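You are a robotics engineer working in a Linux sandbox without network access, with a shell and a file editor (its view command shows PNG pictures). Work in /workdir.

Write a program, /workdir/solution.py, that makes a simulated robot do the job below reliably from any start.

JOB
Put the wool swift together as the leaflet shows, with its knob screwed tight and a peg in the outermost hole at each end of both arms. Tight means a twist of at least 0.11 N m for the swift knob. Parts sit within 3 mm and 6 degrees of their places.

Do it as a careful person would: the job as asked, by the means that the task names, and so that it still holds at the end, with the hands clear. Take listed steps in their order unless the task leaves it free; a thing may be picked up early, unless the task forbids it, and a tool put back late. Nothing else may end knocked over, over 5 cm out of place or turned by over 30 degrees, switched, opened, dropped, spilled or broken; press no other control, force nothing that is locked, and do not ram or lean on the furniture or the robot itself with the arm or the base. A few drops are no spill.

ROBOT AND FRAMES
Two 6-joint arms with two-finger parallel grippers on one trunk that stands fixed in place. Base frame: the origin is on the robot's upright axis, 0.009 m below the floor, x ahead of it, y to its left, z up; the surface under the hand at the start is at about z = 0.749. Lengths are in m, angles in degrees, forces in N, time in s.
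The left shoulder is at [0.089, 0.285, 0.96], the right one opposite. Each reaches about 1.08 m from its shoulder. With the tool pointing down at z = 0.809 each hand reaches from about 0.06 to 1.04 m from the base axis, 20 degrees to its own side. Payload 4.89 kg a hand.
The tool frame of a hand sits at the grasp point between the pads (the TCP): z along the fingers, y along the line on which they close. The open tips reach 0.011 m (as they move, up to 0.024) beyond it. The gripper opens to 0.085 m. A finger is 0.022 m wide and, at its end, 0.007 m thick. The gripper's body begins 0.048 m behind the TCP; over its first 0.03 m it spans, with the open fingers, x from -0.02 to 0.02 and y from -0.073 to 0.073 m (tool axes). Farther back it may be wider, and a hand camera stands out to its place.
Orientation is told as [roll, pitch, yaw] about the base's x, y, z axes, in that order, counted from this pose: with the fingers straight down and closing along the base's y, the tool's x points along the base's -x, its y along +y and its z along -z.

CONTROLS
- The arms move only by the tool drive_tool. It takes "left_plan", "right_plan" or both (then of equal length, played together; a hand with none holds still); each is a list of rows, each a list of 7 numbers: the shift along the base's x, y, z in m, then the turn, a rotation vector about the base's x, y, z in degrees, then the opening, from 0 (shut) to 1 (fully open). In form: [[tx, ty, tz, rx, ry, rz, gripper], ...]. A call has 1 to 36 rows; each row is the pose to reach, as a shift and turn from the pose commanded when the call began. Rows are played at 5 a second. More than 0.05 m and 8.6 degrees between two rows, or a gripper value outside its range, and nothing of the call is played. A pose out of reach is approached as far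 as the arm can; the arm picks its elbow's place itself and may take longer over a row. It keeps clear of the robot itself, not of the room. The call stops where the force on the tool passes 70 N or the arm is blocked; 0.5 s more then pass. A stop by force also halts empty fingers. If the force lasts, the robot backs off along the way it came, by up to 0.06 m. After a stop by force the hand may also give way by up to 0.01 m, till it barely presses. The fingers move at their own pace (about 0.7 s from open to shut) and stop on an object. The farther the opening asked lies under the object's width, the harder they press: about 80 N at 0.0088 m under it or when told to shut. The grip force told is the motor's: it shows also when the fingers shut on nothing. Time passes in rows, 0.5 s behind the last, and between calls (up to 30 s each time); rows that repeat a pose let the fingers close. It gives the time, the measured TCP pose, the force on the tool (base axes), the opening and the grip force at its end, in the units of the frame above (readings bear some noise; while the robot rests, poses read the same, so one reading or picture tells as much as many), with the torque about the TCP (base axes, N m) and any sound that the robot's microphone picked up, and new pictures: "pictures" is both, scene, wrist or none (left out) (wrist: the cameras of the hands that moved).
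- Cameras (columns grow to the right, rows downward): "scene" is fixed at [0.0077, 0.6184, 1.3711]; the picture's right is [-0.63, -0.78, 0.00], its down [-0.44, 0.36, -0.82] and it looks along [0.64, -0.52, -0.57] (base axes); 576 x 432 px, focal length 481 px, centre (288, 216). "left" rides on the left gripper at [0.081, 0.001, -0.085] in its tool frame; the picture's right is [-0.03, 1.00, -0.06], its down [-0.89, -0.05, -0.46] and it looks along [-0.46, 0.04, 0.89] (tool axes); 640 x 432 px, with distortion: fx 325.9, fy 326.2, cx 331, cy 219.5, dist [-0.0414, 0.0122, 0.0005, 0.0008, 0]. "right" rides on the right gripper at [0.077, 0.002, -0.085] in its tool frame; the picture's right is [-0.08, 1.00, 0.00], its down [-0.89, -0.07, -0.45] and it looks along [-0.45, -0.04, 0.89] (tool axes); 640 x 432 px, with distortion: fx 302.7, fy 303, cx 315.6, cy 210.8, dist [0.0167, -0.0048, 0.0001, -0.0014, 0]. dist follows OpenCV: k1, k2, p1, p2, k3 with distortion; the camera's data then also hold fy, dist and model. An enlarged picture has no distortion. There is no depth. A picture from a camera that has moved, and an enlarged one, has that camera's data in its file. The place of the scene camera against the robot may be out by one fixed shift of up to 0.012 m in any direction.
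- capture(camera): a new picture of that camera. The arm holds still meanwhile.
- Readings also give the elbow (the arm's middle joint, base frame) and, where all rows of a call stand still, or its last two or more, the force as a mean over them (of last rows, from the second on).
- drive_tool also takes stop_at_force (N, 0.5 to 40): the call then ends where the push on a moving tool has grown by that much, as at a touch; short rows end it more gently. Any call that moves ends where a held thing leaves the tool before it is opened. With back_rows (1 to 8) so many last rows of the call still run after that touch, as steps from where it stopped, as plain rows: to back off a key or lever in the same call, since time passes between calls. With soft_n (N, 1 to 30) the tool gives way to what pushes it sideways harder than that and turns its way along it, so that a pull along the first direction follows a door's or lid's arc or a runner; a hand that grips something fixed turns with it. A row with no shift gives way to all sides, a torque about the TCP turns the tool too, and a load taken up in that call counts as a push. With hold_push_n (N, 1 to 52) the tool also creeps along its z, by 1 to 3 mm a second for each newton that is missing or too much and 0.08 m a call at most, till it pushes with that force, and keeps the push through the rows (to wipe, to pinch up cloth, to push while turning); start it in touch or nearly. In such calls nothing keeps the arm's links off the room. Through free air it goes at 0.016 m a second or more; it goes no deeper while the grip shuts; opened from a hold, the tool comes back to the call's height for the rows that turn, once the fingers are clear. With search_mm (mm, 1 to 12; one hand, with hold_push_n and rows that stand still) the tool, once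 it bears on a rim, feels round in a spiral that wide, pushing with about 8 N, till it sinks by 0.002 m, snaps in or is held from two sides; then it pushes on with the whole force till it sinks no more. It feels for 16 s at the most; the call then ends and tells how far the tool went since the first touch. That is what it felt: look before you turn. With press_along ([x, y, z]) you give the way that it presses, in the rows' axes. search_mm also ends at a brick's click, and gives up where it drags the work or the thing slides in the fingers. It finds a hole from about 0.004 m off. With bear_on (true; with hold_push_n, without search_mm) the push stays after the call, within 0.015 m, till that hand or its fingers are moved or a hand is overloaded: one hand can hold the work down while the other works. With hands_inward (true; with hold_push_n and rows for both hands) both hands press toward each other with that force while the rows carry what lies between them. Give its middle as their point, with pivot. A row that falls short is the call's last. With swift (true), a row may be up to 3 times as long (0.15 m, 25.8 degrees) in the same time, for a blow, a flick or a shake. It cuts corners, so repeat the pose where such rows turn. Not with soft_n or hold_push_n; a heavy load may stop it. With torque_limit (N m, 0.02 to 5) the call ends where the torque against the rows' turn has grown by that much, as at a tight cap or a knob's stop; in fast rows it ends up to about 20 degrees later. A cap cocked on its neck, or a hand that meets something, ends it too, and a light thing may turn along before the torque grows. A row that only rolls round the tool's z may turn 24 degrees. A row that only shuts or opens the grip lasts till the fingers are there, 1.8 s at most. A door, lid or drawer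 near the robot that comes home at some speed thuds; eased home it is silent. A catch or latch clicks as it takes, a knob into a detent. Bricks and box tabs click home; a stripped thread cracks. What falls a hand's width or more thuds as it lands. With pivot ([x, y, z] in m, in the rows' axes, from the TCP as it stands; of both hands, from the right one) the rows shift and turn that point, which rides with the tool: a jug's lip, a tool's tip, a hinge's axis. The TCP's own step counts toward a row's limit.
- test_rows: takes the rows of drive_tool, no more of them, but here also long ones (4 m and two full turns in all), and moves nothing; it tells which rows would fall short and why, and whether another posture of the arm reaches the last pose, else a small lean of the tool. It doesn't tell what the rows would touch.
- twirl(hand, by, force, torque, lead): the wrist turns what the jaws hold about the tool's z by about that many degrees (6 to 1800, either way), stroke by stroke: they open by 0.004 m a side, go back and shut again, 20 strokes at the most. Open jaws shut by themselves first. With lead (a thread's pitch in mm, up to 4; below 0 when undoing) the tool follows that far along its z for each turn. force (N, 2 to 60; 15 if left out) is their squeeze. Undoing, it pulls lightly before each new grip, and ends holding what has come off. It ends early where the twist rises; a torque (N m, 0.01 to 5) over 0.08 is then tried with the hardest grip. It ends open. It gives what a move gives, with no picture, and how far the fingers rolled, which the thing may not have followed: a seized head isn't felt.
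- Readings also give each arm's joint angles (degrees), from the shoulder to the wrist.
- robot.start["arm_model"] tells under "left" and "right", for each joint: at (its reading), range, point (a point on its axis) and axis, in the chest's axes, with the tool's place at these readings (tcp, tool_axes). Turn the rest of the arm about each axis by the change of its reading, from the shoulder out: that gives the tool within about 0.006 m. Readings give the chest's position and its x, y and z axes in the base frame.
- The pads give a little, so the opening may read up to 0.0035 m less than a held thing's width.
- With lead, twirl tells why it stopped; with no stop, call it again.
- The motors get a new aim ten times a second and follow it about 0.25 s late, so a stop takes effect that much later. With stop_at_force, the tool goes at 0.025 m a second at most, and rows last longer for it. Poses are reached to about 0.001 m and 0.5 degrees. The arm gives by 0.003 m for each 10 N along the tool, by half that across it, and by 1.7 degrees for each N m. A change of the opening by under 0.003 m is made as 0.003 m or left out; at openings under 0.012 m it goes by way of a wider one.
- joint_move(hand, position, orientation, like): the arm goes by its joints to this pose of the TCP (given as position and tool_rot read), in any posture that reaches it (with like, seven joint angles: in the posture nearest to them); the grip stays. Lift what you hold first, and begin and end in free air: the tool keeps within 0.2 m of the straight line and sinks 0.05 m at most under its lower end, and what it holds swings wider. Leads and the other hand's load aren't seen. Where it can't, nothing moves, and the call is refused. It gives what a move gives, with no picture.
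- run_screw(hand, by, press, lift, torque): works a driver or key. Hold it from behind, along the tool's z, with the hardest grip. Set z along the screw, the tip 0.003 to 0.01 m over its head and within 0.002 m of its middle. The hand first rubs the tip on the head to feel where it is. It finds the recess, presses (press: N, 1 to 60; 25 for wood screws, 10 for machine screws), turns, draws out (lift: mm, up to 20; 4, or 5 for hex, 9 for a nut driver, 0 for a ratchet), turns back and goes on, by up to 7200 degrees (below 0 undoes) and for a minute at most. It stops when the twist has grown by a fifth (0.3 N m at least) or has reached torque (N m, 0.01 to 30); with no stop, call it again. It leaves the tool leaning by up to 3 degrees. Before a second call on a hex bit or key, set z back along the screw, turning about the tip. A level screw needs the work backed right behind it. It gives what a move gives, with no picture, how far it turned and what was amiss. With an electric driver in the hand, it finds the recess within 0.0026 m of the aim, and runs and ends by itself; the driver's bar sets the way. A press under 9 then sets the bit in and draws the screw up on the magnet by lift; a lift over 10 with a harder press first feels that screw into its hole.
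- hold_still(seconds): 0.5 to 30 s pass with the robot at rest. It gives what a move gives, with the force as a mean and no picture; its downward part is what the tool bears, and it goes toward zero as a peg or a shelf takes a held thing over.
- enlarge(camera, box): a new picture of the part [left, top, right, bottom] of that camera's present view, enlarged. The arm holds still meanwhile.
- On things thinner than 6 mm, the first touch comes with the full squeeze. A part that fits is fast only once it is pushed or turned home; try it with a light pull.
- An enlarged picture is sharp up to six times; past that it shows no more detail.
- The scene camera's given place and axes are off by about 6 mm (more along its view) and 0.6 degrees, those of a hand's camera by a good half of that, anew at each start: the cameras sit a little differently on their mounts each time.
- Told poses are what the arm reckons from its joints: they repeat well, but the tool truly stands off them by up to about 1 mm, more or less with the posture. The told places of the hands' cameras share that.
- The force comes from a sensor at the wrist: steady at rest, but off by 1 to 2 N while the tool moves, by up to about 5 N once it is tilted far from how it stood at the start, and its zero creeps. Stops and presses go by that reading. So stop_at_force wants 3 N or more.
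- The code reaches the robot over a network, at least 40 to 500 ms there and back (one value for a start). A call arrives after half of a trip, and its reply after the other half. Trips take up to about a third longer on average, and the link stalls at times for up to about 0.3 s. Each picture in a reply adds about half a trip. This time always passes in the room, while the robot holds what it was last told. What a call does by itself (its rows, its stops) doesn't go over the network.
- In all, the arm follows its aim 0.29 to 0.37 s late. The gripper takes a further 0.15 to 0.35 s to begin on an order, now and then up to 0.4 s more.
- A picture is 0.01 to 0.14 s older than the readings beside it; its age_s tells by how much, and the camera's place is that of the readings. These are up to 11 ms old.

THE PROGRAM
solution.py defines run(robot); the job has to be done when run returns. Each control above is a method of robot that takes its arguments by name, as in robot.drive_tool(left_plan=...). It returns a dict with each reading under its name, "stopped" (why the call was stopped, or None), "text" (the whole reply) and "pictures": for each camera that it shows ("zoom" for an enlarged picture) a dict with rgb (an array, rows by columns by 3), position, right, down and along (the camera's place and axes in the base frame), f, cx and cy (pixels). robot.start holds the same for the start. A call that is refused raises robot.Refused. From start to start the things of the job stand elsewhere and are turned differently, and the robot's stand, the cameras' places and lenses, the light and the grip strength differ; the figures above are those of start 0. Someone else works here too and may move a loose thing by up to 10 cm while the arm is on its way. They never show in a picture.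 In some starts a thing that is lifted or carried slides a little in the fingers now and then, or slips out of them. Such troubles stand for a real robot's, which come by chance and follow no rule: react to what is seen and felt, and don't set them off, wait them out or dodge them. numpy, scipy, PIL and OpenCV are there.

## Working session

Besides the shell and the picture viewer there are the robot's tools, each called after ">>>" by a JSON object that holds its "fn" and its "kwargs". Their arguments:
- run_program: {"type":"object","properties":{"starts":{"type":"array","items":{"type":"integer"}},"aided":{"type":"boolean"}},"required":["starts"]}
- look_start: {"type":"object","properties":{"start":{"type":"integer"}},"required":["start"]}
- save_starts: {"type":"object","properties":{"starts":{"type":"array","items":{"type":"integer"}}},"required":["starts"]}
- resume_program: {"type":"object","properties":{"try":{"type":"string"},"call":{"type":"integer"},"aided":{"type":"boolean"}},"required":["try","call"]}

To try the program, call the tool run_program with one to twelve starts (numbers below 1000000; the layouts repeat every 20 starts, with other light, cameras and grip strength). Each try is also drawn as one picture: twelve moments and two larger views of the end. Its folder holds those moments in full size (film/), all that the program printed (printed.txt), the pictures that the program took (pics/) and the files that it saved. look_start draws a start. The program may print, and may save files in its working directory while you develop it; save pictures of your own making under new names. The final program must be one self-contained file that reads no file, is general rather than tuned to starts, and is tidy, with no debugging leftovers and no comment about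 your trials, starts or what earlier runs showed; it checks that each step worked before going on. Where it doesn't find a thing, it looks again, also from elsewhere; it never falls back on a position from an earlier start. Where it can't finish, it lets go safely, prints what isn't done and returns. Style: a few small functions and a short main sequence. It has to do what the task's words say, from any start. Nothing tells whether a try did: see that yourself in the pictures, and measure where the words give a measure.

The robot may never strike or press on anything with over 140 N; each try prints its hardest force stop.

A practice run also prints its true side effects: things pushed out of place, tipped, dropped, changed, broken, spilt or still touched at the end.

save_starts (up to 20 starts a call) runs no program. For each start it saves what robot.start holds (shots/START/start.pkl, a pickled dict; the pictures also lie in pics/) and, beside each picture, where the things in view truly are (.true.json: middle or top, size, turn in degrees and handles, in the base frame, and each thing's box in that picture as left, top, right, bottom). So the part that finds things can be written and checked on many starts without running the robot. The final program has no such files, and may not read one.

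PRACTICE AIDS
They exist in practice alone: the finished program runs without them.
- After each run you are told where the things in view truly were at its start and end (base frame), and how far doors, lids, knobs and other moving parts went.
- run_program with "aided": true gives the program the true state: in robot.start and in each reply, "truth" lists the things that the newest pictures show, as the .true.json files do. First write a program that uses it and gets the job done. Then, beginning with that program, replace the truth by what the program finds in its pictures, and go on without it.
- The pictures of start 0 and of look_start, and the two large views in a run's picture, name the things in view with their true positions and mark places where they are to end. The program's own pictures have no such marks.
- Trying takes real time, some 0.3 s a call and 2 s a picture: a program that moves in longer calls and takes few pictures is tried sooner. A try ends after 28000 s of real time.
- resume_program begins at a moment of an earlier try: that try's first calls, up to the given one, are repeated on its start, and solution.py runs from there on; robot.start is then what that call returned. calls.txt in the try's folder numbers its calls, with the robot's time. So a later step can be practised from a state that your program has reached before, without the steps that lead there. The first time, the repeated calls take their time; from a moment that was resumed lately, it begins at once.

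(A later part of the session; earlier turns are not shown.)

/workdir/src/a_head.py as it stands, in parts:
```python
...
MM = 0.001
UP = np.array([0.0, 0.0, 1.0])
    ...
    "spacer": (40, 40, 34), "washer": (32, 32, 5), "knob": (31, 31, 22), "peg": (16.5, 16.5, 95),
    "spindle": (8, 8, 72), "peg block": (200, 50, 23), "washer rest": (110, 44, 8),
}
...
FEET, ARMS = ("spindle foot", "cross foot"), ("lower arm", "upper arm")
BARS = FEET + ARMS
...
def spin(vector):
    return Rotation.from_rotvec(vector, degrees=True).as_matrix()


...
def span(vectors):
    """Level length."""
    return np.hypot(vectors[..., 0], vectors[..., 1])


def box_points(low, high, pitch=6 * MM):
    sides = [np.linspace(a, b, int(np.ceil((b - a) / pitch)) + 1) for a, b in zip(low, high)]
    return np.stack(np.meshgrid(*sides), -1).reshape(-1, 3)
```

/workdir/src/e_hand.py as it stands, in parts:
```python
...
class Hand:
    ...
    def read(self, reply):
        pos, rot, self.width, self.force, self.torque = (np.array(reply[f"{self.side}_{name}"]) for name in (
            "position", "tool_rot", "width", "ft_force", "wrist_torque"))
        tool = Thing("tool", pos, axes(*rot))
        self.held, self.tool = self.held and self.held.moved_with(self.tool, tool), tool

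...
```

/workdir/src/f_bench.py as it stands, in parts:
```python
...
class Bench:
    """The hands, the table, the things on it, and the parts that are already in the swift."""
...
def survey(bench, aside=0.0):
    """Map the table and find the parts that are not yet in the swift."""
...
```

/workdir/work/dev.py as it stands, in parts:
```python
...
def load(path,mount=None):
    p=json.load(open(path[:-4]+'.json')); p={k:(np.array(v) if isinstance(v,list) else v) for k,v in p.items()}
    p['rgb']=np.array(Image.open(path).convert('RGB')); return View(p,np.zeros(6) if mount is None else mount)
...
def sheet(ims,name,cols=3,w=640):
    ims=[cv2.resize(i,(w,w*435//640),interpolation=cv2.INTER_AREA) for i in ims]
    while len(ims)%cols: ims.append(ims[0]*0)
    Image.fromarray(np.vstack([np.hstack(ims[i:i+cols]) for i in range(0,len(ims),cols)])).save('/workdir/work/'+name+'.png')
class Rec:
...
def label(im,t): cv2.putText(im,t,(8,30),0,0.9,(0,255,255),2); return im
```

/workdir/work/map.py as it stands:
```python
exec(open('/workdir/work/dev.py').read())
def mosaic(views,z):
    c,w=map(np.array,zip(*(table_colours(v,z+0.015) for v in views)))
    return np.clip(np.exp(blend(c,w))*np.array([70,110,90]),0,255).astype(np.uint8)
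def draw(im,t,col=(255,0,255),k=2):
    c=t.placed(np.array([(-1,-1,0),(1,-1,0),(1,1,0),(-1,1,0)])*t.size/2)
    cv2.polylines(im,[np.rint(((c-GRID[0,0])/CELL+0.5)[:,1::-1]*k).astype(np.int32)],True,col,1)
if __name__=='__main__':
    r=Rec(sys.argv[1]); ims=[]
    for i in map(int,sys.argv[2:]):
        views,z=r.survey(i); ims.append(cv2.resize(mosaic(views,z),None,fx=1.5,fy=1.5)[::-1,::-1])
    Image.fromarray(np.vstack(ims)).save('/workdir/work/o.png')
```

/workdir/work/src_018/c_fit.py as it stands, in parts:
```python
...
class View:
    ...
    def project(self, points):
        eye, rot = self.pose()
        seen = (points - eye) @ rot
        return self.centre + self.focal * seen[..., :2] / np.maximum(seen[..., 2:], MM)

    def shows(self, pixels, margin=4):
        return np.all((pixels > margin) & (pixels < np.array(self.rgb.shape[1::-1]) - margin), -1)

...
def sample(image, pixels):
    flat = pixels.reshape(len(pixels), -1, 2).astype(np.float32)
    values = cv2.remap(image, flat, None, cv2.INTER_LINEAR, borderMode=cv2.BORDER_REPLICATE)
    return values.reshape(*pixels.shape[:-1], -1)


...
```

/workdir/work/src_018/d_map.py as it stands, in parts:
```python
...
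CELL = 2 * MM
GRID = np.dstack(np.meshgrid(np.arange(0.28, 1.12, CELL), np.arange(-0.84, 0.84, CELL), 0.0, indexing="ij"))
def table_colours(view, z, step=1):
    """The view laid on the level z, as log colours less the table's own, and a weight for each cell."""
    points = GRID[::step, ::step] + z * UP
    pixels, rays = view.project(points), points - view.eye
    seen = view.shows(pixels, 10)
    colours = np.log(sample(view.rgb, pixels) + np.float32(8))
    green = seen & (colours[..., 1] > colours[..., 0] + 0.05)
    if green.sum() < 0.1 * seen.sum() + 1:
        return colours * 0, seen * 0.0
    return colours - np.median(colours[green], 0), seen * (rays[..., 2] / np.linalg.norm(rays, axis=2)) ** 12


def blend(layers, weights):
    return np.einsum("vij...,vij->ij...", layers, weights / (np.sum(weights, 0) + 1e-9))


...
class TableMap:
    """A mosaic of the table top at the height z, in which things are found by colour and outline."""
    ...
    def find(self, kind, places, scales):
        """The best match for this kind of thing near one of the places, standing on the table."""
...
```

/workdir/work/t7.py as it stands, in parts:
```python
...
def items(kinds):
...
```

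View /workdir/work/o.png

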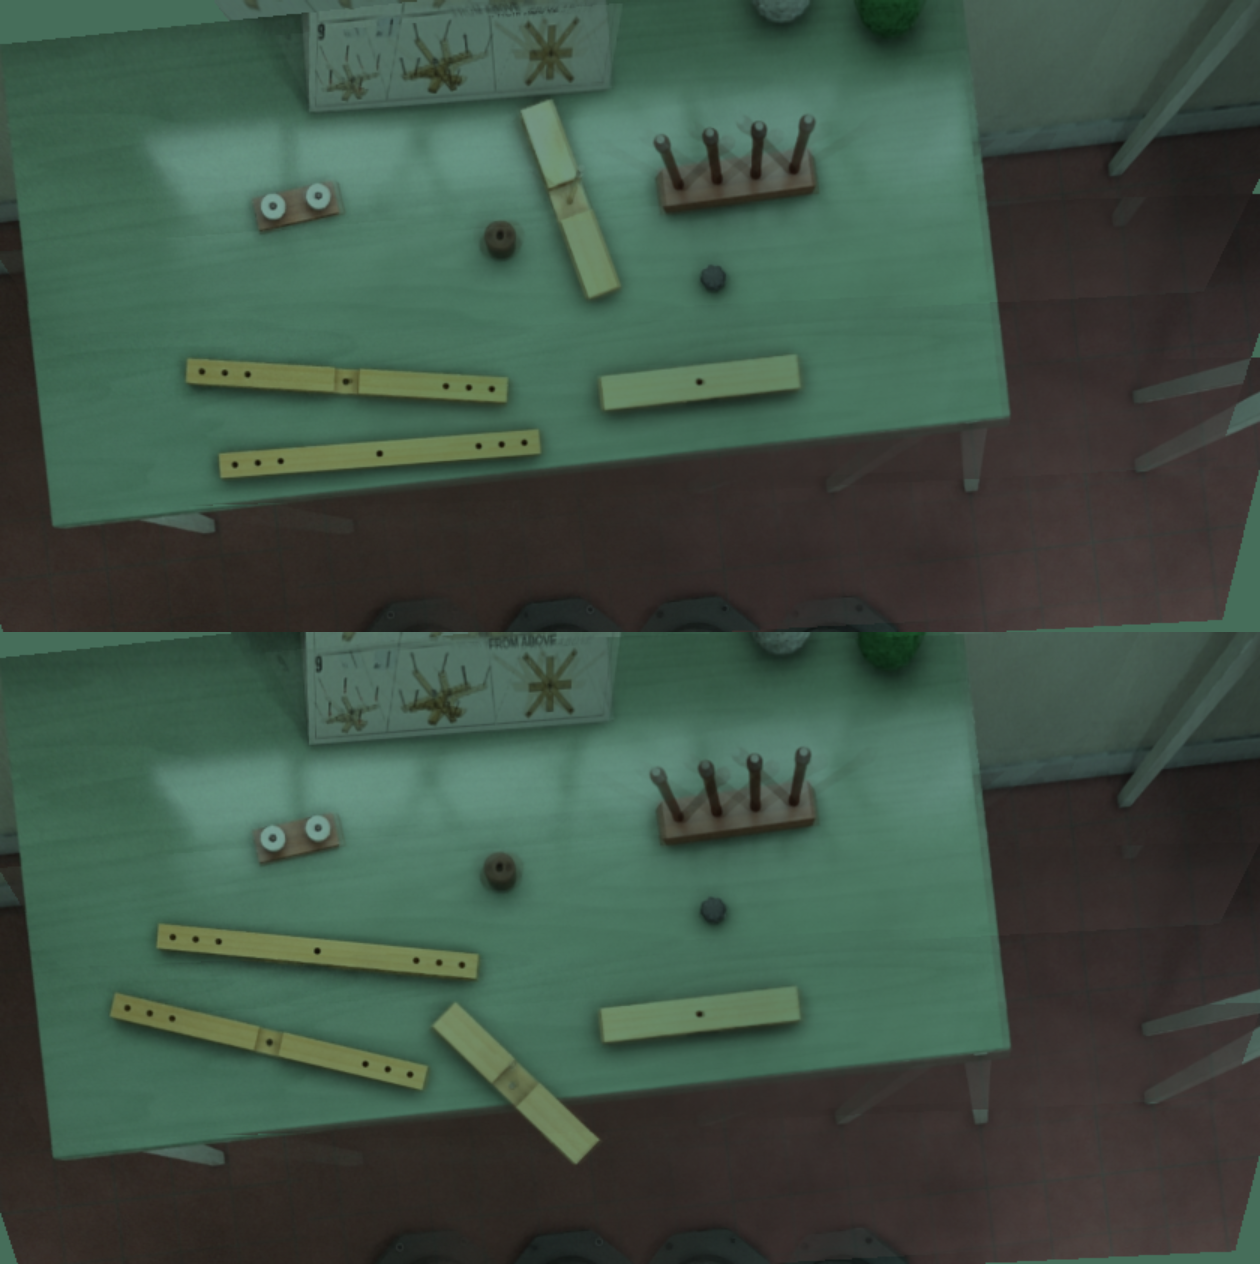

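```bash
cd /workdir && cat > work/t12.py <<'E'
exec(open('/workdir/work/map.py').read().split("if __name__")[0])
r=Rec(sys.argv[1]); ims=[]
for i in map(int,sys.argv[2:]):
    views,z=r.survey(i); m=TableMap(views,z)
    c,w=map(np.array,zip(*(table_colours(v,z+0.015) for v in views))); b=blend(c,w)
    warm=b[...,0]-b[...,1]
    a=np.dstack([np.clip(warm*400+50,0,255),np.clip(warm*400+50,0,255),(m.inland>0)*120]).astype(np.uint8)
    ims.append(np.hstack([a[::-1,::-1],(np.dstack([m.layers['wood']]*3)*255).astype(np.uint8)[::-1,::-1]]))
    for p in [(0.611,-0.04),(0.881,-0.143),(0.75,-0.112),(0.7,0.1),(0.4,0)]:
        ij=tuple(np.rint((np.array(p)-GRID[0,0,:2])/CELL).astype(int)); print(p,b[ij],warm[ij])
Image.fromarray(np.vstack(ims)).save('/workdir/work/o.png')
E
python work/t12.py 022_start46 1 4; sed -n '1,3p;56,68p;131,140p;208,214p' runs/022_start46/log.txt | cut -c1-150; grep CAL runs/022_start46/log.txt
```

```text
(0.611, -0.04) [0.3797 0.1871 0.0872] 0.19260649551400813
(0.881, -0.143) [ 0.1866 -0.202  -0.1126] 0.38851516509094564
(0.75, -0.112) [-0.4592 -0.6039 -0.4474] 0.1446446319950203
(0.7, 0.1) [0.083  0.0725 0.0816] 0.010533496779434756
(0.4, 0) [-0.3494 -0.9418 -0.8545] 0.5924103964562355
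(0.611, -0.04) [0.3843 0.1972 0.0998] 0.1871399683135607
(0.881, -0.143) [ 0.1873 -0.2016 -0.1124] 0.3888335463516616
(0.75, -0.112) [-0.4527 -0.6123 -0.4406] 0.15959636587601922
(0.7, 0.1) [0.0647 0.0675 0.0732] -0.002867810795910808
(0.4, 0) [-0.3951 -1.0046 -0.8841] 0.6094904908616183
== survey 0 call 0
   1    2.2 l n=7 [0.4198 0.5993 1.08  ] [0.0, -0.1, 0.0] w85.3 F [ 0.3  0.9 -0.2] Tz 0.0  
   2    3.4 r n=2 [ 0.43   -0.5457  1.03  ] [0.0, -0.1, 0.0] w85.3 F [-0.2 -0.1 -1. ] Tz 0.0  
CAL right [-5.2584  3.7325 -4.0727  0.2853  0.3098 -0.2204] [0.5321 0.1415 0.7595] 1.0104443292635479
  64  104.8 r n=5 [ 0.5304 -0.0207  1.0296] [0.0, 0.0, -0.1] w85.3 F [-0.2 -0.3 -0.9] Tz -0.02  
  65  108.9 r n=16 [ 0.4195 -0.5998  1.0795] [0.0, 0.0, -0.1] w85.3 F [ 0.2 -0.1 -0.2] Tz -0.01  
== set_up_foot call 65
== locate lower arm call 65
  66  116.6 l n=14 [0.5853 0.3485 0.9053] [0.4, 0.1, 94.3] w85.3 F [-0.4  0.9  0. ] Tz 0.01  
  68  118.6 l n=5 [0.4452 0.3383 0.906 ] [-0.2, 0.3, 94.3] w85.3 F [ 0.8  0.  -0.5] Tz 0.0  
  FIT 18 lower arm n=2 q=0.54 [0.5173 0.3329 0.7594] d [-0.2 -1.4  0.5] r [0.  0.  0.1] yaw 94.4 s 1.010
  FIT 19 upper arm n=2 q=0.95 [0.5173 0.3326 0.7594] d [-0.5 -1.4  0.4] r [0.  0.  0.1] yaw 94.4 s 1.010
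  70  121.7 l n=8 [0.6825 0.3831 0.9064] [0.0, -0.2, 86.3] w85.3 F [-0.3  0.5 -0.5] Tz 0.0  
  72  123.8 l n=5 [0.5433 0.3921 0.9055] [0.0, -0.2, 86.9] w85.3 F [ 0.7  1.2 -0.5] Tz -0.01  
  FIT 20 lower arm n=2 q=0.81 [0.6151 0.3762 0.7591] d [-0.6 -3.1  0.1] r [ 0.  0. -0.] yaw 86.6 s 1.010
  FIT 21 upper arm n=2 q=0.59 [0.6155 0.3824 0.7591] d [ 5.6 -3.1  0.1] r [ 0.   0.  -0.1] yaw 86.5 s 1.010
== set_up_foot call 134
== locate lower arm call 134
 135  236.5 l n=13 [0.8005 0.3769 1.0364] [-0.2, 0.2, 84.6] w49.0 F [0.  0.7 0. ] Tz 0.0  
 137  239.0 l n=7 [0.5827 0.3963 1.0365] [-0.1, 0.1, 85.0] w49.0 F [ 0.5  0.9 -1. ] Tz 0.01  
  FIT 32 lower arm n=2 q=0.52 [0.6964 0.4161 0.7585] d [ 1.2 -2.4 -0.5] r [ 0.  0. -0.] yaw 84.6 s 1.010
  FIT 33 upper arm n=2 q=0.99 [0.6964 0.4159 0.7585] d [ 0.9 -2.4 -0.5] r [ 0.  0. -0.] yaw 84.6 s 1.010
 139  241.6 l n=6 [0.6878 0.3858 0.9063] [0.1, -0.2, 86.3] w49.0 F [ 0.2  0.5 -0.2] Tz -0.01  
 141  243.7 l n=5 [0.5494 0.3931 0.9061] [0.0, -0.2, 86.9] w49.0 F [ 0.5  0.1 -1. ] Tz 0.0  
  FIT 34 lower arm n=2 q=0.82 [0.6192 0.378  0.7584] d [-1.  -1.3 -0.6] r [ 0.   0.  -0.2] yaw 86.5 s 1.010
  FIT 35 upper arm n=2 q=0.59 [0.6196 0.3844 0.7584] d [ 5.4 -1.3 -0.6] r [ 0.   0.  -0.2] yaw 86.5 s 1.010
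== add_part call 201
== locate cross foot cross foot call 201
 202  360.6 l n=11 [0.4204 0.6004 1.0802] [0.0, -0.2, -0.3] w60.5 F [ 0.1 -0.4 -0.4] Tz -0.01  
 203  364.6 r n=16 [ 0.7576 -0.1066  1.0365] [-0.1, 0.3, -81.2] w85.3 F [-0.6 -0.2  0.4] Tz -0.01  
 205  367.0 r n=7 [ 0.8607 -0.1163  1.0369] [0.2, -0.3, -81.7] w85.3 F [-0.7  0.   1. ] Tz 0.0  
  FIT 47 spindle foot n=2 q=0.25 [ 0.8746 -0.1129  0.7634] d [ 4.3 -7.6  0.4] r [ 0.   0.  -0.8] yaw 97.8 s 1.010
  FIT 48 cross foot n=2 q=0.24 [ 0.8753 -0.1176  0.7633] d [-0.4 -7.6  0.3] r [ 0.   0.  -0.9] yaw 97.7 s 1.010
CAL left [ 0.5217 -3.7891  0.0464 -0.135  -0.0958  0.0979] [0.6035 0.1836 0.7585] 1.009341071020487
CAL right [-5.2584  3.7325 -4.0727  0.2853  0.3098 -0.2204] [0.5321 0.1415 0.7595] 1.0104443292635479
```

View /workdir/work/o.png

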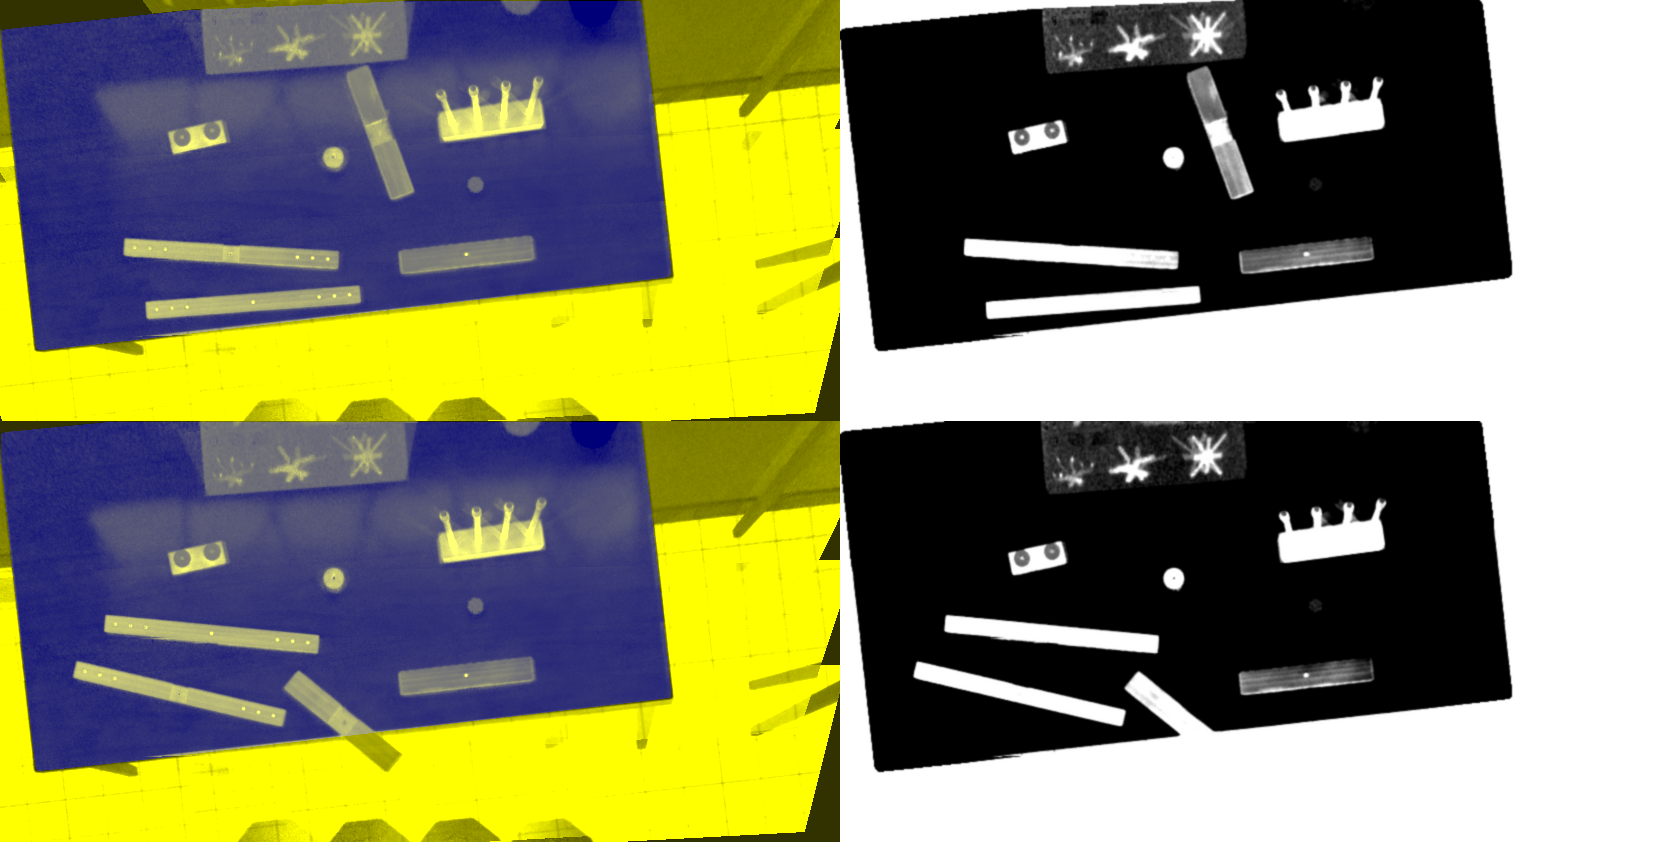

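```bash
cd /workdir && ls shots | wc -l; ls shots/0 shots/0/pics; python -c "
import json
for t in json.load(open('shots/0/pics/000_right.true.json'))[:3]: print(t)
" 2>&1 | cut -c1-400; ls runs/*/rec.pkl | wc -l; ls data | head
```

```text
20
shots/0:
pics
start.pkl

shots/0/pics:
000_left.json
000_left.png
000_left.true.json
000_right.json
000_right.png
000_right.true.json
000_scene.json
000_scene.png
000_scene.true.json
Traceback (most recent call last):
  File "<string>", line 3, in <module>
    for t in json.load(open('shots/0/pics/000_right.true.json'))[:3]: print(t)
             ~~~~~~~~~~~~~~~~~~~~~~~~~~~~~~~~~~~~~~~~~~~~~~~~~~~^^^^
KeyError: slice(None, 3, None)
44
s0.pkl
s1.pkl
s10.pkl
s11.pkl
s12.pkl
s13.pkl
s14.pkl
s15.pkl
s16.pkl
s17.pkl
```

>>> {"fn": "save_starts", "kwargs": {"starts": [5000,5001,5002,5003,5004,5005,5006,5007,5008,5009,5010,5011,5012,5013,5014,5015,5016,5017,5018,5019]}}

```text
shots/5000: start.pkl, pics/000_scene.true.json, pics/000_right.true.json, pics/000_left.true.json
shots/5001: start.pkl, 
shots/5002: start.pkl, 
shots/5003: start.pkl, 
shots/5004: start.pkl, 
shots/5005: start.pkl, 
shots/5006: start.pkl, 
shots/5007: start.pkl, 
shots/5008: start.pkl, 
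shots/5009: start.pkl, 
shots/5010: start.pkl, 
shots/5011: start.pkl, 
shots/5012: start.pkl, 
shots/5013: start.pkl, 
shots/5014: start.pkl, 
shots/5015: start.pkl, 
shots/5016: start.pkl, 
shots/5017: start.pkl, 
shots/5018: start.pkl, 
shots/5019: start.pkl, 
```

>>> {"fn": "save_starts", "kwargs": {"starts": [5020,5021,5022,5023,5024,5025,5026,5027,5028,5029,5030,5031,5032,5033,5034,5035,5036,5037,5038,5039]}}

```text
shots/5020: start.pkl, pics/000_scene.true.json, pics/000_right.true.json, pics/000_left.true.json
shots/5021: start.pkl, 
shots/5022: start.pkl, 
shots/5023: start.pkl, 
shots/5024: start.pkl, 
shots/5025: start.pkl, 
shots/5026: start.pkl, 
shots/5027: start.pkl, 
shots/5028: start.pkl, 
shots/5029: start.pkl, 
shots/5030: start.pkl, 
shots/5031: start.pkl, 
shots/5032: start.pkl, 
shots/5033: start.pkl, 
shots/5034: start.pkl, 
shots/5035: start.pkl, 
shots/5036: start.pkl, 
shots/5037: start.pkl, 
shots/5038: start.pkl, 
shots/5039: start.pkl, 
```

>>> {"fn": "save_starts", "kwargs": {"starts": [5040,5041,5042,5043,5044,5045,5046,5047,5048,5049,5050,5051,5052,5053,5054,5055,5056,5057,5058,5059]}}

```text
shots/5040: start.pkl, pics/000_scene.true.json, pics/000_right.true.json, pics/000_left.true.json
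shots/5041: start.pkl, 
shots/5042: start.pkl, 
shots/5043: start.pkl, 
shots/5044: start.pkl, 
shots/5045: start.pkl, 
shots/5046: start.pkl, 
shots/5047: start.pkl, 
shots/5048: start.pkl, 
shots/5049: start.pkl, 
shots/5050: start.pkl, 
shots/5051: start.pkl, 
shots/5052: start.pkl, 
shots/5053: start.pkl, 
shots/5054: start.pkl, 
shots/5055: start.pkl, 
shots/5056: start.pkl, 
shots/5057: start.pkl, 
shots/5058: start.pkl, 
shots/5059: start.pkl, 
```

>>> {"fn": "save_starts", "kwargs": {"starts": [5060,5061,5062,5063,5064,5065,5066,5067,5068,5069,5070,5071,5072,5073,5074,5075,5076,5077,5078,5079]}}

```text
shots/5060: start.pkl, pics/000_scene.true.json, pics/000_right.true.json, pics/000_left.true.json
shots/5061: start.pkl, 
shots/5062: start.pkl, 
shots/5063: start.pkl, 
shots/5064: start.pkl, 
shots/5065: start.pkl, 
shots/5066: start.pkl, 
shots/5067: start.pkl, 
shots/5068: start.pkl, 
shots/5069: start.pkl, 
shots/5070: start.pkl, 
shots/5071: start.pkl, 
shots/5072: start.pkl, 
shots/5073: start.pkl, 
shots/5074: start.pkl, 
shots/5075: start.pkl, 
shots/5076: start.pkl, 
shots/5077: start.pkl, 
shots/5078: start.pkl, 
shots/5079: start.pkl, 
```

>>> {"fn": "save_starts", "kwargs": {"starts": [5080,5081,5082,5083,5084,5085,5086,5087,5088,5089,5090,5091,5092,5093,5094,5095,5096,5097,5098,5099]}}

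```text
shots/5080: start.pkl, pics/000_scene.true.json, pics/000_right.true.json, pics/000_left.true.json
shots/5081: start.pkl, 
shots/5082: start.pkl, 
shots/5083: start.pkl, 
shots/5084: start.pkl, 
shots/5085: start.pkl, 
shots/5086: start.pkl, 
shots/5087: start.pkl, 
shots/5088: start.pkl, 
shots/5089: start.pkl, 
shots/5090: start.pkl, 
shots/5091: start.pkl, 
shots/5092: start.pkl, 
shots/5093: start.pkl, 
shots/5094: start.pkl, 
shots/5095: start.pkl, 
shots/5096: start.pkl, 
shots/5097: start.pkl, 
shots/5098: start.pkl, 
shots/5099: start.pkl, 
```

```bash
cd /workdir && python -c "
import json
j=json.load(open('shots/0/pics/000_right.true.json')); print(j.keys())
for k in j: print(k, str(j[k])[:900])
" 2>&1 | cut -c1-1000
```

```text
dict_keys(['time_s', 'things'])
time_s 0.0
things [{'name': 'swift spindle foot', 'centre': [0.688, 0.1, 0.794], 'size': [0.255, 0.043, 0.09], 'yaw': -26.0, 'tilt': 0, 'foot_top_z': [0.749, 0.839], 'box': [386, 120, 511, 279]}, {'name': 'swift cross foot', 'centre': [0.519, -0.234, 0.759], 'size': [0.255, 0.043, 0.02], 'yaw': -66.0, 'tilt': 180, 'foot_top_z': [0.749, 0.768], 'box': [97, 31, 286, 167]}, {'name': 'swift spacer', 'centre': [0.565, 0.293, 0.765], 'size': [0.039, 0.037, 0.033], 'yaw': -63.0, 'tilt': 0, 'foot_top_z': [0.749, 0.782], 'box': [583, 95, 640, 132]}, {'name': 'swift arm', 'centre': [0.518, 0.228, 0.757], 'size': [0.411, 0.031, 0.016], 'yaw': -87.0, 'tilt': 0, 'foot_top_z': [0.749, 0.764], 'box': [392, 51, 642, 111]}, {'name': 'swift arm', 'centre': [0.431, 0.226, 0.757], 'size': [0.411, 0.031, 0.016], 'yaw': -77.0, 'tilt': 180, 'foot_top_z': [0.749, 0.764], 'box': [393, -12, 635, 67]}, {'name': 'swift washer', 'cen
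```

```bash
cd /workdir && cat > work/col.py <<'E'
exec(open('/workdir/work/dev.py').read())
from collections import defaultdict
S=defaultdict(list)
for d in sorted(glob.glob('/workdir/shots/*')):
  for side in ('left','right'):
    v=load(d+'/pics/000_%s.png'%side); v.rgb=v.rgb[:250]
    T=json.load(open(d+'/pics/000_%s.true.json'%side))['things']
    A=json.load(open(d+'/pics/000_scene.true.json'))['things']+T
    if not T: continue
    z=min(t['foot_top_z'][0] for t in T)
    pts=GRID[::2,::2].reshape(-1,3)+z*UP
    th=[t for t in A]
    free=np.ones(len(pts),bool); near=np.zeros(len(pts),bool)
    for t in th:
        l=abs((pts-t['centre'])@spin(t['yaw']*UP)); dist=span(np.maximum(l-np.array(t['size'])/2,0))
        free&=dist>0.02+1.2*(t['foot_top_z'][1]-z)
    hull=np.array([t['centre'][:2] for t in th if 'leaflet' not in t['name']],np.float32)
    from scipy.spatial import Delaunay
    free&=Delaunay(hull).find_simplex(pts[:,:2])>=0
    px=v.project(pts); free&=v.shows(px,10)
    if free.sum()<500: continue
    c=np.log(sample(v.smooth,px[free][:30000,None])[:,0]+8); m=np.median(c,0)
    S['table'].append((d,m)); S['free'].append((d,(c-m)[::10]))
    for t in T:
        n=t['name'].replace('swift ',''); R=spin(t['yaw']*UP)
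        loc={'spindle foot':[(x,0,20) for x in(-100,-60,60,100)],'cross foot':[(x,0,20) for x in(-100,-60,60,100)],'arm':[(x,0,16) for x in(-100,-60,60,100)],
         'peg block':[(x,y,23) for x in(-90,-50,0,50,90) for y in(-15,15)],'spacer':[(12,0,34),(-12,0,34),(0,12,34),(0,-12,34)],'knob':[(7,0,22),(-7,0,22),(0,7,22),(0,-7,22)],'washer':[(10,0,21),(-10,0,21),(0,10,21),(0,-10,21)]}.get(n)
        if not loc: continue
        p=np.array([*t['centre'][:2],z])+np.array(loc)*MM@R.T; px=v.project(p); ok=v.shows(px,10)
        if ok.sum()>=3: S[n.split()[-1]].append((d,np.median(np.log(sample(v.smooth,px[ok][:,None])[:,0]+8),0)-m,m))
pickle.dump(dict(S),open('/workdir/work/col.pkl','wb'))
E
python work/col.py; python - <<'E'
import pickle,numpy as np
np.set_printoptions(precision=2,suppress=True,linewidth=200)
S=pickle.load(open('/workdir/work/col.pkl','rb'))
F={'r-g':(1,-1,0),'r-b':(1,0,-1),'g':(0,1,0),'r':(1,0,0),'b':(0,0,1),'r-(g+b)/2':(1,-.5,-.5)}
for k,v in S.items():
    if k=='free':
        for p in (0.5,99.5): print(k,p,*[f'{n}:{np.percentile([np.percentile(x[1]@f,p) for x in v],[2,50,98])}' for n,f in F.items()])
    else:
        X=np.array([x[1] for x in v]); print(k,len(X),*[f'{n}:{np.percentile(X@f,[0,3,50,97,100])}' for n,f in F.items()],sep='\n   ')
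E
```

```text
Traceback (most recent call last):
  File "/workdir/work/col.py", line 7, in <module>
    T=json.load(open(d+'/pics/000_%s.true.json'%side))['things']
                ~~~~^^^^^^^^^^^^^^^^^^^^^^^^^^^^^^^^^
FileNotFoundError: [Errno 2] No such file or directory: '/workdir/shots/1/pics/000_left.true.json'
Traceback (most recent call last):
  File "<stdin>", line 3, in <module>
FileNotFoundError: [Errno 2] No such file or directory: '/workdir/work/col.pkl'
```

```bash
cd /workdir && sed -i "s|^    v=load(d+|    if not os.path.exists(d+'/pics/000_%s.true.json'%side): continue\n    v=load(d+|" work/col.py && python work/col.py; cat > work/col2.py <<'E'
import pickle,numpy as np
np.set_printoptions(precision=2,suppress=True,linewidth=200)
S=pickle.load(open('/workdir/work/col.pkl','rb'))
F={'r-g':(1,-1,0),'r-b':(1,0,-1),'g':(0,1,0),'r':(1,0,0),'b':(0,0,1),'r-(g+b)/2':(1,-.5,-.5)}
for k,v in S.items():
    if k=='free':
        for p in (0.5,99.5): print(k,p,*[f'{n}:{np.percentile([np.percentile(x[1]@f,p) for x in v],[2,50,98])}' for n,f in F.items()])
    else:
        X=np.array([x[1] for x in v]); print(k,len(X),*[f'{n}:{np.percentile(X@f,[0,3,50,97,100])}' for n,f in F.items()],sep='  ')
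E
python work/col2.py
```

```text
table  4  r-g:[-0.22 -0.21 -0.17 -0.14 -0.14]  r-b:[-0.03 -0.02  0.05  0.13  0.13]  g:[4.9  4.91 4.99 5.05 5.05]  r:[4.71 4.72 4.8  4.9  4.91]  b:[4.7  4.7  4.75 4.81 4.81]  r-(g+b)/2:[-0.12 -0.12 -0.05 -0.01 -0.01]
free 0.5 r-g:[-0.02 -0.01 -0.01] r-b:[-0.03 -0.02 -0.01] g:[-0.18 -0.12 -0.09] r:[-0.17 -0.12 -0.07] b:[-0.18 -0.12 -0.07] r-(g+b)/2:[-0.01 -0.01 -0.01]
free 99.5 r-g:[0.02 0.03 0.04] r-b:[0.01 0.02 0.02] g:[0.05 0.11 0.15] r:[0.06 0.12 0.15] b:[0.07 0.14 0.16] r-(g+b)/2:[0.01 0.02 0.03]
foot  3  r-g:[0.4  0.4  0.42 0.44 0.45]  r-b:[0.44 0.44 0.45 0.52 0.52]  g:[0.2  0.2  0.27 0.28 0.28]  r:[0.64 0.64 0.67 0.7  0.71]  b:[0.12 0.13 0.22 0.26 0.27]  r-(g+b)/2:[0.42 0.42 0.43 0.48 0.48]
spacer  4  r-g:[0.39 0.4  0.51 0.59 0.59]  r-b:[0.33 0.33 0.38 0.64 0.66]  g:[-0.99 -0.98 -0.83 -0.61 -0.59]  r:[-0.4  -0.39 -0.32 -0.21 -0.2 ]  b:[-0.94 -0.93 -0.76 -0.55 -0.53]  r-(g+b)/2:[0.36 0.37 0.45 0.6  0.61]
arm  6  r-g:[0.39 0.39 0.4  0.41 0.41]  r-b:[0.48 0.48 0.52 0.58 0.58]  g:[0.01 0.01 0.1  0.19 0.19]  r:[0.4  0.4  0.49 0.6  0.6 ]  b:[-0.15 -0.14 -0.02  0.08  0.09]  r-(g+b)/2:[0.43 0.44 0.46 0.49 0.49]
knob  4  r-g:[0.13 0.14 0.18 0.22 0.22]  r-b:[-0.08 -0.08 -0.04 -0.01 -0.01]  g:[-1.12 -1.11 -0.85 -0.75 -0.75]  r:[-0.91 -0.89 -0.7  -0.56 -0.56]  b:[-0.89 -0.88 -0.66 -0.5  -0.5 ]  r-(g+b)/2:[0.03 0.03 0.07 0.1  0.1 ]
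washer  2  r-g:[0.09 0.09 0.13 0.17 0.17]  r-b:[-0.04 -0.04 -0.03 -0.01 -0.01]  g:[0.17 0.18 0.28 0.39 0.39]  r:[0.26 0.27 0.41 0.55 0.56]  b:[0.27 0.28 0.44 0.59 0.6 ]  r-(g+b)/2:[0.04 0.04 0.05 0.06 0.07]
```

```bash
cd /workdir && ls shots/*/pics/000_left.true.json | wc -l; ls shots/*/pics/000_right.true.json | wc -l;  ls shots/*/pics/000_scene.true.json | wc -l; ls shots/5001 shots/5001/pics; python - <<'E'
import pickle
s=pickle.load(open('/workdir/shots/5001/start.pkl','rb')); print(s.keys(), s['left_position'], s['right_position'])
E
```

```text
6
6
6
shots/5001:
pics
start.pkl

shots/5001/pics:
000_left.json
000_left.png
000_right.json
000_right.png
000_scene.json
000_scene.png
dict_keys(['stopped', 'text', 'time_s', 'left_position', 'left_tool_rot', 'left_ft_force', 'left_wrist_torque', 'left_width', 'left_finger_force', 'left_joint angles', 'left_elbow', 'right_position', 'right_tool_rot', 'right_ft_force', 'right_wrist_torque', 'right_width', 'right_finger_force', 'right_joint angles', 'right_elbow', 'chest position', 'chest axes', 'pictures', 'arm_model']) [0.5636, 0.3941, 1.1149] [0.5597, -0.0297, 1.059]
```

```bash
cd /workdir && cat > work/col3.py <<'E'
exec(open('/workdir/work/dev.py').read())
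out=[];ims=[]
for d in sorted(glob.glob('/workdir/shots/*')):
  for side in ('left','right'):
    v=load(d+'/pics/000_%s.png'%side); v.rgb=v.rgb[:250]
    pts=box_points((0.55,-0.2,0.75),(0.85,0.5,0.75)); px=v.project(pts); ok=v.shows(px,10)
    if ok.sum()<1000: continue
    c=np.log(sample(v.smooth,px[ok][:,None])[:,0]+8); m=np.median(c,0)
    out.append((m[0]-m[1],m[0]-m[2],m[1])); ims.append(label(v.picture['rgb'].copy(),d[-4:]+side[0]+' %.2f %.2f %.2f'%out[-1]))
out=np.array(out); print(len(out)); print(np.percentile(out,[0,2,10,50,90,98,100],axis=0).T)
sheet([ims[i] for k in range(3) for i in np.argsort(out[:,k])[[0,1,-2,-1]]],'o',4,420)
E
python work/col3.py
```

```text
222
[[-0.3709 -0.3324 -0.2669 -0.193  -0.1041 -0.0556 -0.0213]
 [-0.1948 -0.1679 -0.0784  0.0671  0.1724  0.226   0.3532]
 [ 4.5355  4.6364  4.7253  4.9678  5.1388  5.2532  5.3327]]
```

View /workdir/work/o.png

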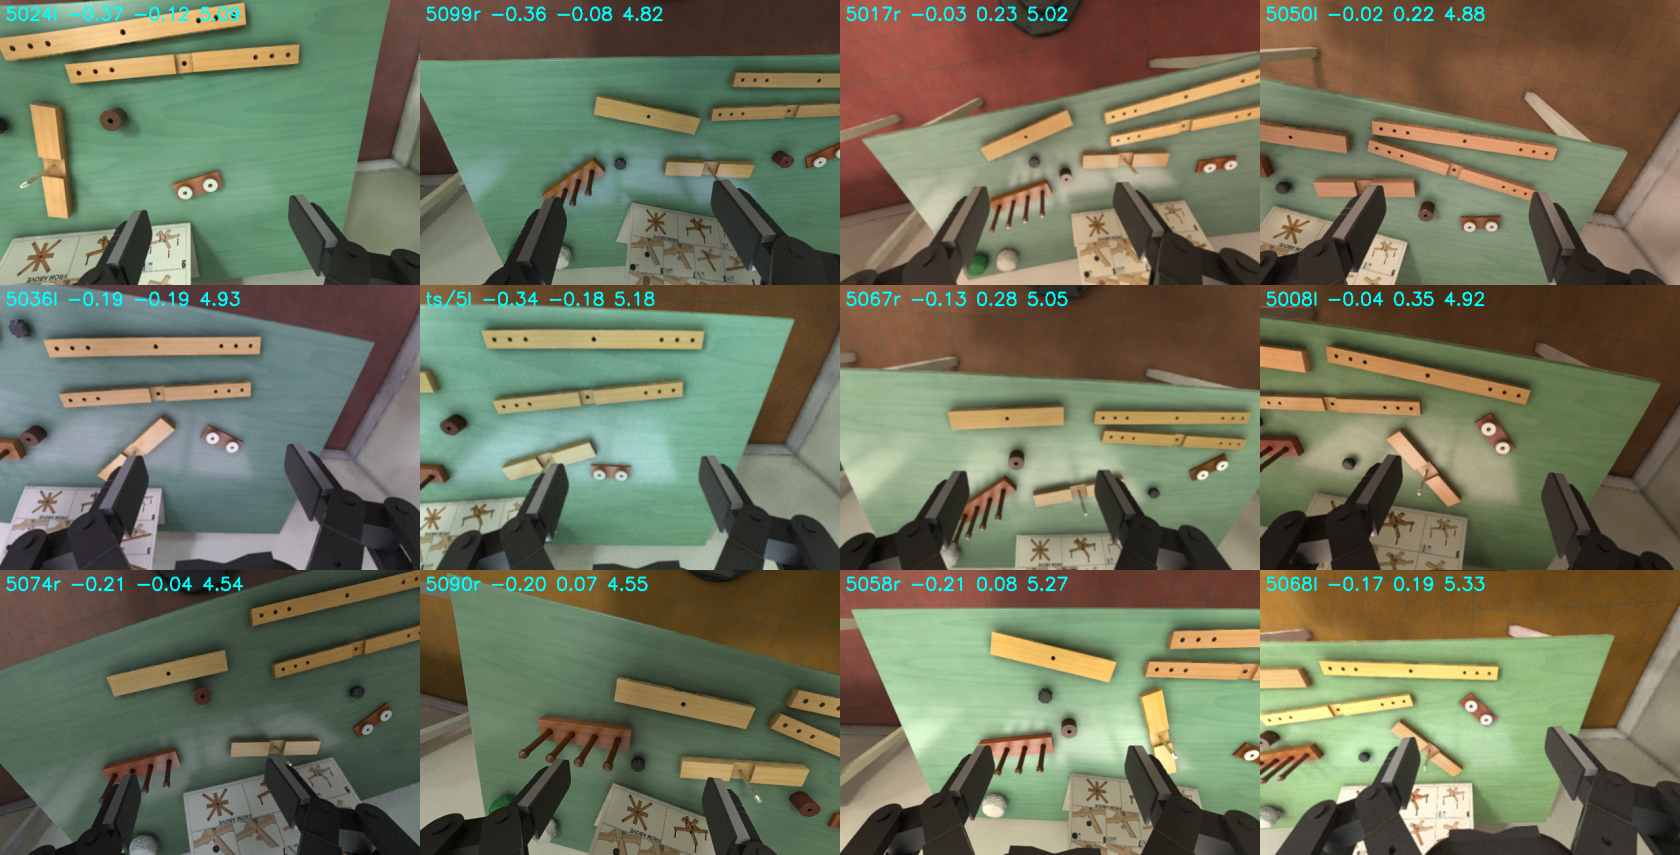

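```bash
cd /workdir && cat work/t11.py | head -40; ls runs/*/rec.pkl | tr '\n' ' ' | sed 's/runs\///g;s/\/rec.pkl//g'; python - <<'E'
exec(open('/workdir/work/dev.py').read())
for run in ('022_start46','022_start41'):
    views,z=Rec(run).survey(1)
    for v in views:
        points = GRID[::3,::3] + z * UP
        px=v.project(points); seen=v.shows(px,10); c=np.log(sample(v.rgb,px)+np.float32(8)); g=seen&(c[...,1]>c[...,0]+0.05)
        m=np.median(c[g],0); print('%.2f'%(g.sum()/seen.sum()), m, 'r-g %.3f r-b %.3f'%(m[0]-m[1],m[0]-m[2]), np.percentile((c[...,0]-c[...,1])[seen],[2,5,10]))
E
```

```text
exec(open('/workdir/work/dev.py').read())
class FR: start=pickle.load(open('/workdir/shots/0/start.pkl','rb'))
class M: pass
L=pickle.load(open('work/layouts.pkl','rb'))
def draw(b,extra,scale=0.55):
    m=b.map; im=np.dstack([m.inland*0,(m.inland>0)*40,m.inland*0]).astype(np.uint8).copy()
    for c in np.round((b.clutter-GRID[0,0])/CELL).astype(int): im[c[0]:c[0]+2,c[1]:c[1]+2]=200
    for h in b.hands: im[abs(h.spare_reach(GRID+(b.level+0.18)*UP))<0.002]=(90,90,160)
    for ts,col in [(b.loose,(255,255,0))]+extra:
      for t in ts:
        c=t.placed(np.array([[-1,-1,0],[1,-1,0],[1,1,0],[-1,1,0]])*t.size/2); c=((c-GRID[0,0])/CELL)[:,1::-1]
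        cv2.polylines(im,[np.round(c).astype(np.int32)],True,(255,80,0) if t.kind in('knob','spindle foot') and col==(255,255,0) else col,2)
    return cv2.resize(im[::-1,::-1],None,fx=scale,fy=scale,interpolation=cv2.INTER_AREA)
def gap(A,B): return min([t.distance(a.bulk()).min() for a in A for t in B]+[1])*1000
def mixed(i):
    """layout i%20 with the small parts and feet thrown about"""
    l=L[i%20]; things=[Thing(*t) for t in l['loose']]
    if i<20: return things
    rng=np.random.default_rng(i)
    for _ in range(3):
      for k,t in enumerate(things):
        if t.kind not in (*BARS,'spacer','knob'): continue
        for _ in range(30):
            t0=Thing(*l['loose'][k]); n=replace(t0.turned(rng.uniform(-1,1)*(90 if t.kind=='spindle foot' else 15)),pos=t0.pos+rng.uniform(-1,1,3)*(1,1,0)*(0.05 if t.kind in BARS else 0.13))
            c=np.round((n.bulk()-GRID[0,0])/CELL).astype(int).clip(0,(419,839,0))
            if gap([n],[o for o in things if o is not t])>20 and l['inland'][c[:,0],c[:,1]].min()>0.02 and cKDTree(l['clutter'][:,:2]).query(n.bulk()[:,:2])[0].min()>0.01 and span(n.pos)<0.93: things[k]=n; break
    return things
def one(i):
    l=L[i%20]; b=Bench(FR); b.level,b.scale,b.clutter=l['level'],l['scale'],l['clutter']; b.map=M(); b.map.inland=l['inland']; b.loose=al=mixed(i)
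    t0=time.time(); b.room=np.minimum(cKDTree(b.clutter[:, :2]).query(GRID[..., :2], distance_upper_bound=0.3)[0], 0.3)
    foot=b.lying('spindle foot')[0]; site=choose_site(b,foot); c1=b.cost; t1=time.time(); moved=[]; txt=''
    for seat in seats(site):
        for t in in_the_way(b,seat):
            n=free_place(b,t,plan_grip(b,t)[0],site); b.forget(t); b.loose.append(n); moved.append(n); txt+=' [%s<%s %.0f c%.1f]'%(t.kind,seat.kind,span(n.pos-t.pos)*1000,b.cost)
        b.forget(b.lying(seat.kind)[0]); b.swift.append(seat)
    b.loose=al
    print(i,'cost %.2f move %.0f turn %.0f'%(c1,span(site.pos-foot.pos)*1000,wrap(site.yaw-foot.yaw)),txt,'t %.1f %.1f'%(t1-t0,time.time()-t1),flush=True)
    return draw(b,[(moved,(255,0,255)),(b.swift,(0,255,255))])
if __name__=='__main__':
    from multiprocessing import Pool
014_start0 015_start21 015_start22 015_start23 015_start24 015_start25 015_start26 015_start27 015_start28 015_start29 015_start30 016_start31 016_start32 016_start33 016_start34 016_start35 016_start36 016_start37 016_start38 016_start39 017_start0 017_start1 017_start17 017_start2 017_start4 017_start8 018_start0 018_start1 018_start17 018_start2 018_start4 018_start8 022_start40 022_start41 022_start42 022_start43 022_start44 022_start45 022_start46 022_start47 022_start48 022_start49 022_start50 022_start51 0.34 [5.0239 5.2364 5.112 ] r-g -0.213 r-b -0.088 [-0.2311 -0.2231 -0.2138]
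0.30 [5.0562 5.2575 5.1358] r-g -0.201 r-b -0.080 [-0.2245 -0.2138 -0.2043]
0.75 [5.1818 5.3753 5.2679] r-g -0.193 r-b -0.086 [-0.2276 -0.2205 -0.2131]
0.79 [5.0814 5.2781 5.1648] r-g -0.197 r-b -0.083 [-0.2481 -0.2348 -0.2248]
0.80 [4.9053 5.1059 4.9904] r-g -0.201 r-b -0.085 [-0.2436 -0.2369 -0.2303]
0.78 [4.92   5.118  5.0039] r-g -0.198 r-b -0.084 [-0.2423 -0.2343 -0.2276]
0.17 [5.1874 5.2983 5.1358] r-g -0.111 r-b 0.052 [-0.1198 -0.1115 -0.1003]
0.24 [5.0876 5.1985 5.037 ] r-g -0.111 r-b 0.051 [-0.1262 -0.1178 -0.1092]
0.63 [5.2204 5.323  5.1705] r-g -0.103 r-b 0.050 [-0.1335 -0.1276 -0.1222]
0.53 [5.0562 5.1591 5.0039] r-g -0.103 r-b 0.052 [-0.1554 -0.1406 -0.1305]
0.38 [5.1475 5.247  5.0999] r-g -0.100 r-b 0.048 [-0.1553 -0.1398 -0.1241]
0.38 [5.2204 5.3279 5.1648] r-g -0.108 r-b 0.056 [-0.127  -0.1201 -0.1131]
0.44 [4.7958 5.0626 4.6913] r-g -0.267 r-b 0.104 [-0.292  -0.2835 -0.2735]
0.45 [4.852  5.1059 4.7449] r-g -0.254 r-b 0.107 [-0.2914 -0.28   -0.27  ]
0.74 [4.8598 5.112  4.7707] r-g -0.252 r-b 0.089 [-0.292  -0.2834 -0.2738]
0.72 [4.804  5.0689 4.7095] r-g -0.265 r-b 0.094 [-0.3054 -0.293  -0.2854]
0.71 [4.7536 5.0173 4.654 ] r-g -0.264 r-b 0.100 [-0.2975 -0.2921 -0.2854]
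0.71 [4.852  5.112  4.7536] r-g -0.260 r-b 0.098 [-0.3004 -0.2939 -0.2857]
0.25 [5.0173 5.1299 4.92  ] r-g -0.113 r-b 0.097 [-0.1469 -0.1356 -0.1244]
0.26 [4.9416 5.0626 4.8363] r-g -0.121 r-b 0.105 [-0.1454 -0.1374 -0.1283]
0.56 [4.8978 5.0173 4.7958] r-g -0.119 r-b 0.102 [-0.1563 -0.1481 -0.1394]
0.51 [5.0173 5.1533 4.9345] r-g -0.136 r-b 0.083 [-0.1676 -0.1571 -0.1476]
0.37 [4.9558 5.0814 4.8598] r-g -0.126 r-b 0.096 [-0.1804 -0.1563 -0.1407]
0.44 [4.9836 5.0999 4.8903] r-g -0.116 r-b 0.093 [-0.1491 -0.1423 -0.1346]
```

```bash
cd /workdir && python - <<'E'
import re
p='/workdir/src/d_map.py'; s=open(p).read()
old=s[s.index("    green = seen & (colours"):s.index("def blend")]
new='''    redness = colours[..., 0] - colours[..., 1]
    greenest = seen & (redness < np.percentile(redness[seen], 2) + 0.08)
    return colours - np.median(colours[greenest], 0), seen * (rays[..., 2] / np.linalg.norm(rays, axis=2)) ** 12


'''
open(p,'w').write(s.replace(old,new))
E
cat > work/cache.py <<'E'
exec(open('/workdir/work/dev.py').read())
class FR: start=pickle.load(open('/workdir/shots/0/start.pkl','rb'))
def one(run):
    name=os.path.basename(run); out='/workdir/work/maps/%s.pkl'%name
    if os.path.exists(out): return
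    r=Rec(run)
    if len(r.r['surveys'])<2: return
    views,z=r.survey(1); scale=[f[0][3] for f in r.r['fits'] if f[0][0] in BARS][0]
    b=Bench(FR); b.level,b.scale,b.map=z,scale,TableMap(views,z)
    for kind in (*ARMS, *FEET, "peg block", "washer","washer", "spacer", "knob"): b.loose.append(b.find(kind,b.loose))
    c,w=map(np.array,zip(*(table_colours(v,z+0.015) for v in views)))
    pickle.dump(dict(col=blend(c,w).astype(np.float32),seen=w.any(0),inland=b.map.inland.astype(np.float32),busy=b.map.busy,z=z,scale=scale,things=[(t.kind,t.pos,t.rot,t.scale) for t in b.loose]),open(out,'wb'))
if __name__=='__main__':
    os.makedirs('/workdir/work/maps',exist_ok=True)
    from multiprocessing import Pool
    runs=[os.path.dirname(f) for a in sys.argv[1:] for f in sorted(glob.glob('/workdir/runs/%s*/rec.pkl'%a))]
    Pool(2).map(one,runs,1)
E
export OMP_NUM_THREADS=1; time python work/cache.py 015 016 018 022 2>&1 | tail -3; ls work/maps | wc -l
```

```text
    raise self._value
ValueError: The truth value of an array with more than one element is ambiguous. Use a.any() or a.all()
18
real	1m4.020s
user	1m54.332s
sys	0m7.020s
```

```bash
cd /workdir && ls work/maps | tr '\n' ' '; python - <<'E'
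import pickle
r=pickle.load(open('/workdir/runs/015_start21/rec.pkl','rb')); print(r['fits'][20][0], len(r['surveys']))
E
grep CAL runs/015_start21/log.txt
```

```text
018_start0.pkl 018_start1.pkl 018_start17.pkl 018_start2.pkl 018_start4.pkl 018_start8.pkl 022_start40.pkl 022_start41.pkl 022_start42.pkl 022_start43.pkl 022_start44.pkl 022_start45.pkl 022_start46.pkl 022_start47.pkl 022_start48.pkl 022_start49.pkl 022_start50.pkl 022_start51.pkl ('peg', array([ 0.78471541, -0.05882385,  0.86228325]), array([[ 0.67301251,  0.73963109,  0.        ],
       [-0.73963109,  0.67301251,  0.        ],
       [ 0.        ,  0.        ,  1.        ]]), array([0.012, 0.012, 0.093])) 2
CAL left [-1.5147  2.4443 -1.5681 -0.0845 -0.3565 -0.0512] [0.5306 0.0766 0.7623]
CAL right [-0.3567 -0.3926  1.1782  0.2808  0.1297  0.3361] [0.5304 0.0755 0.7622]
```

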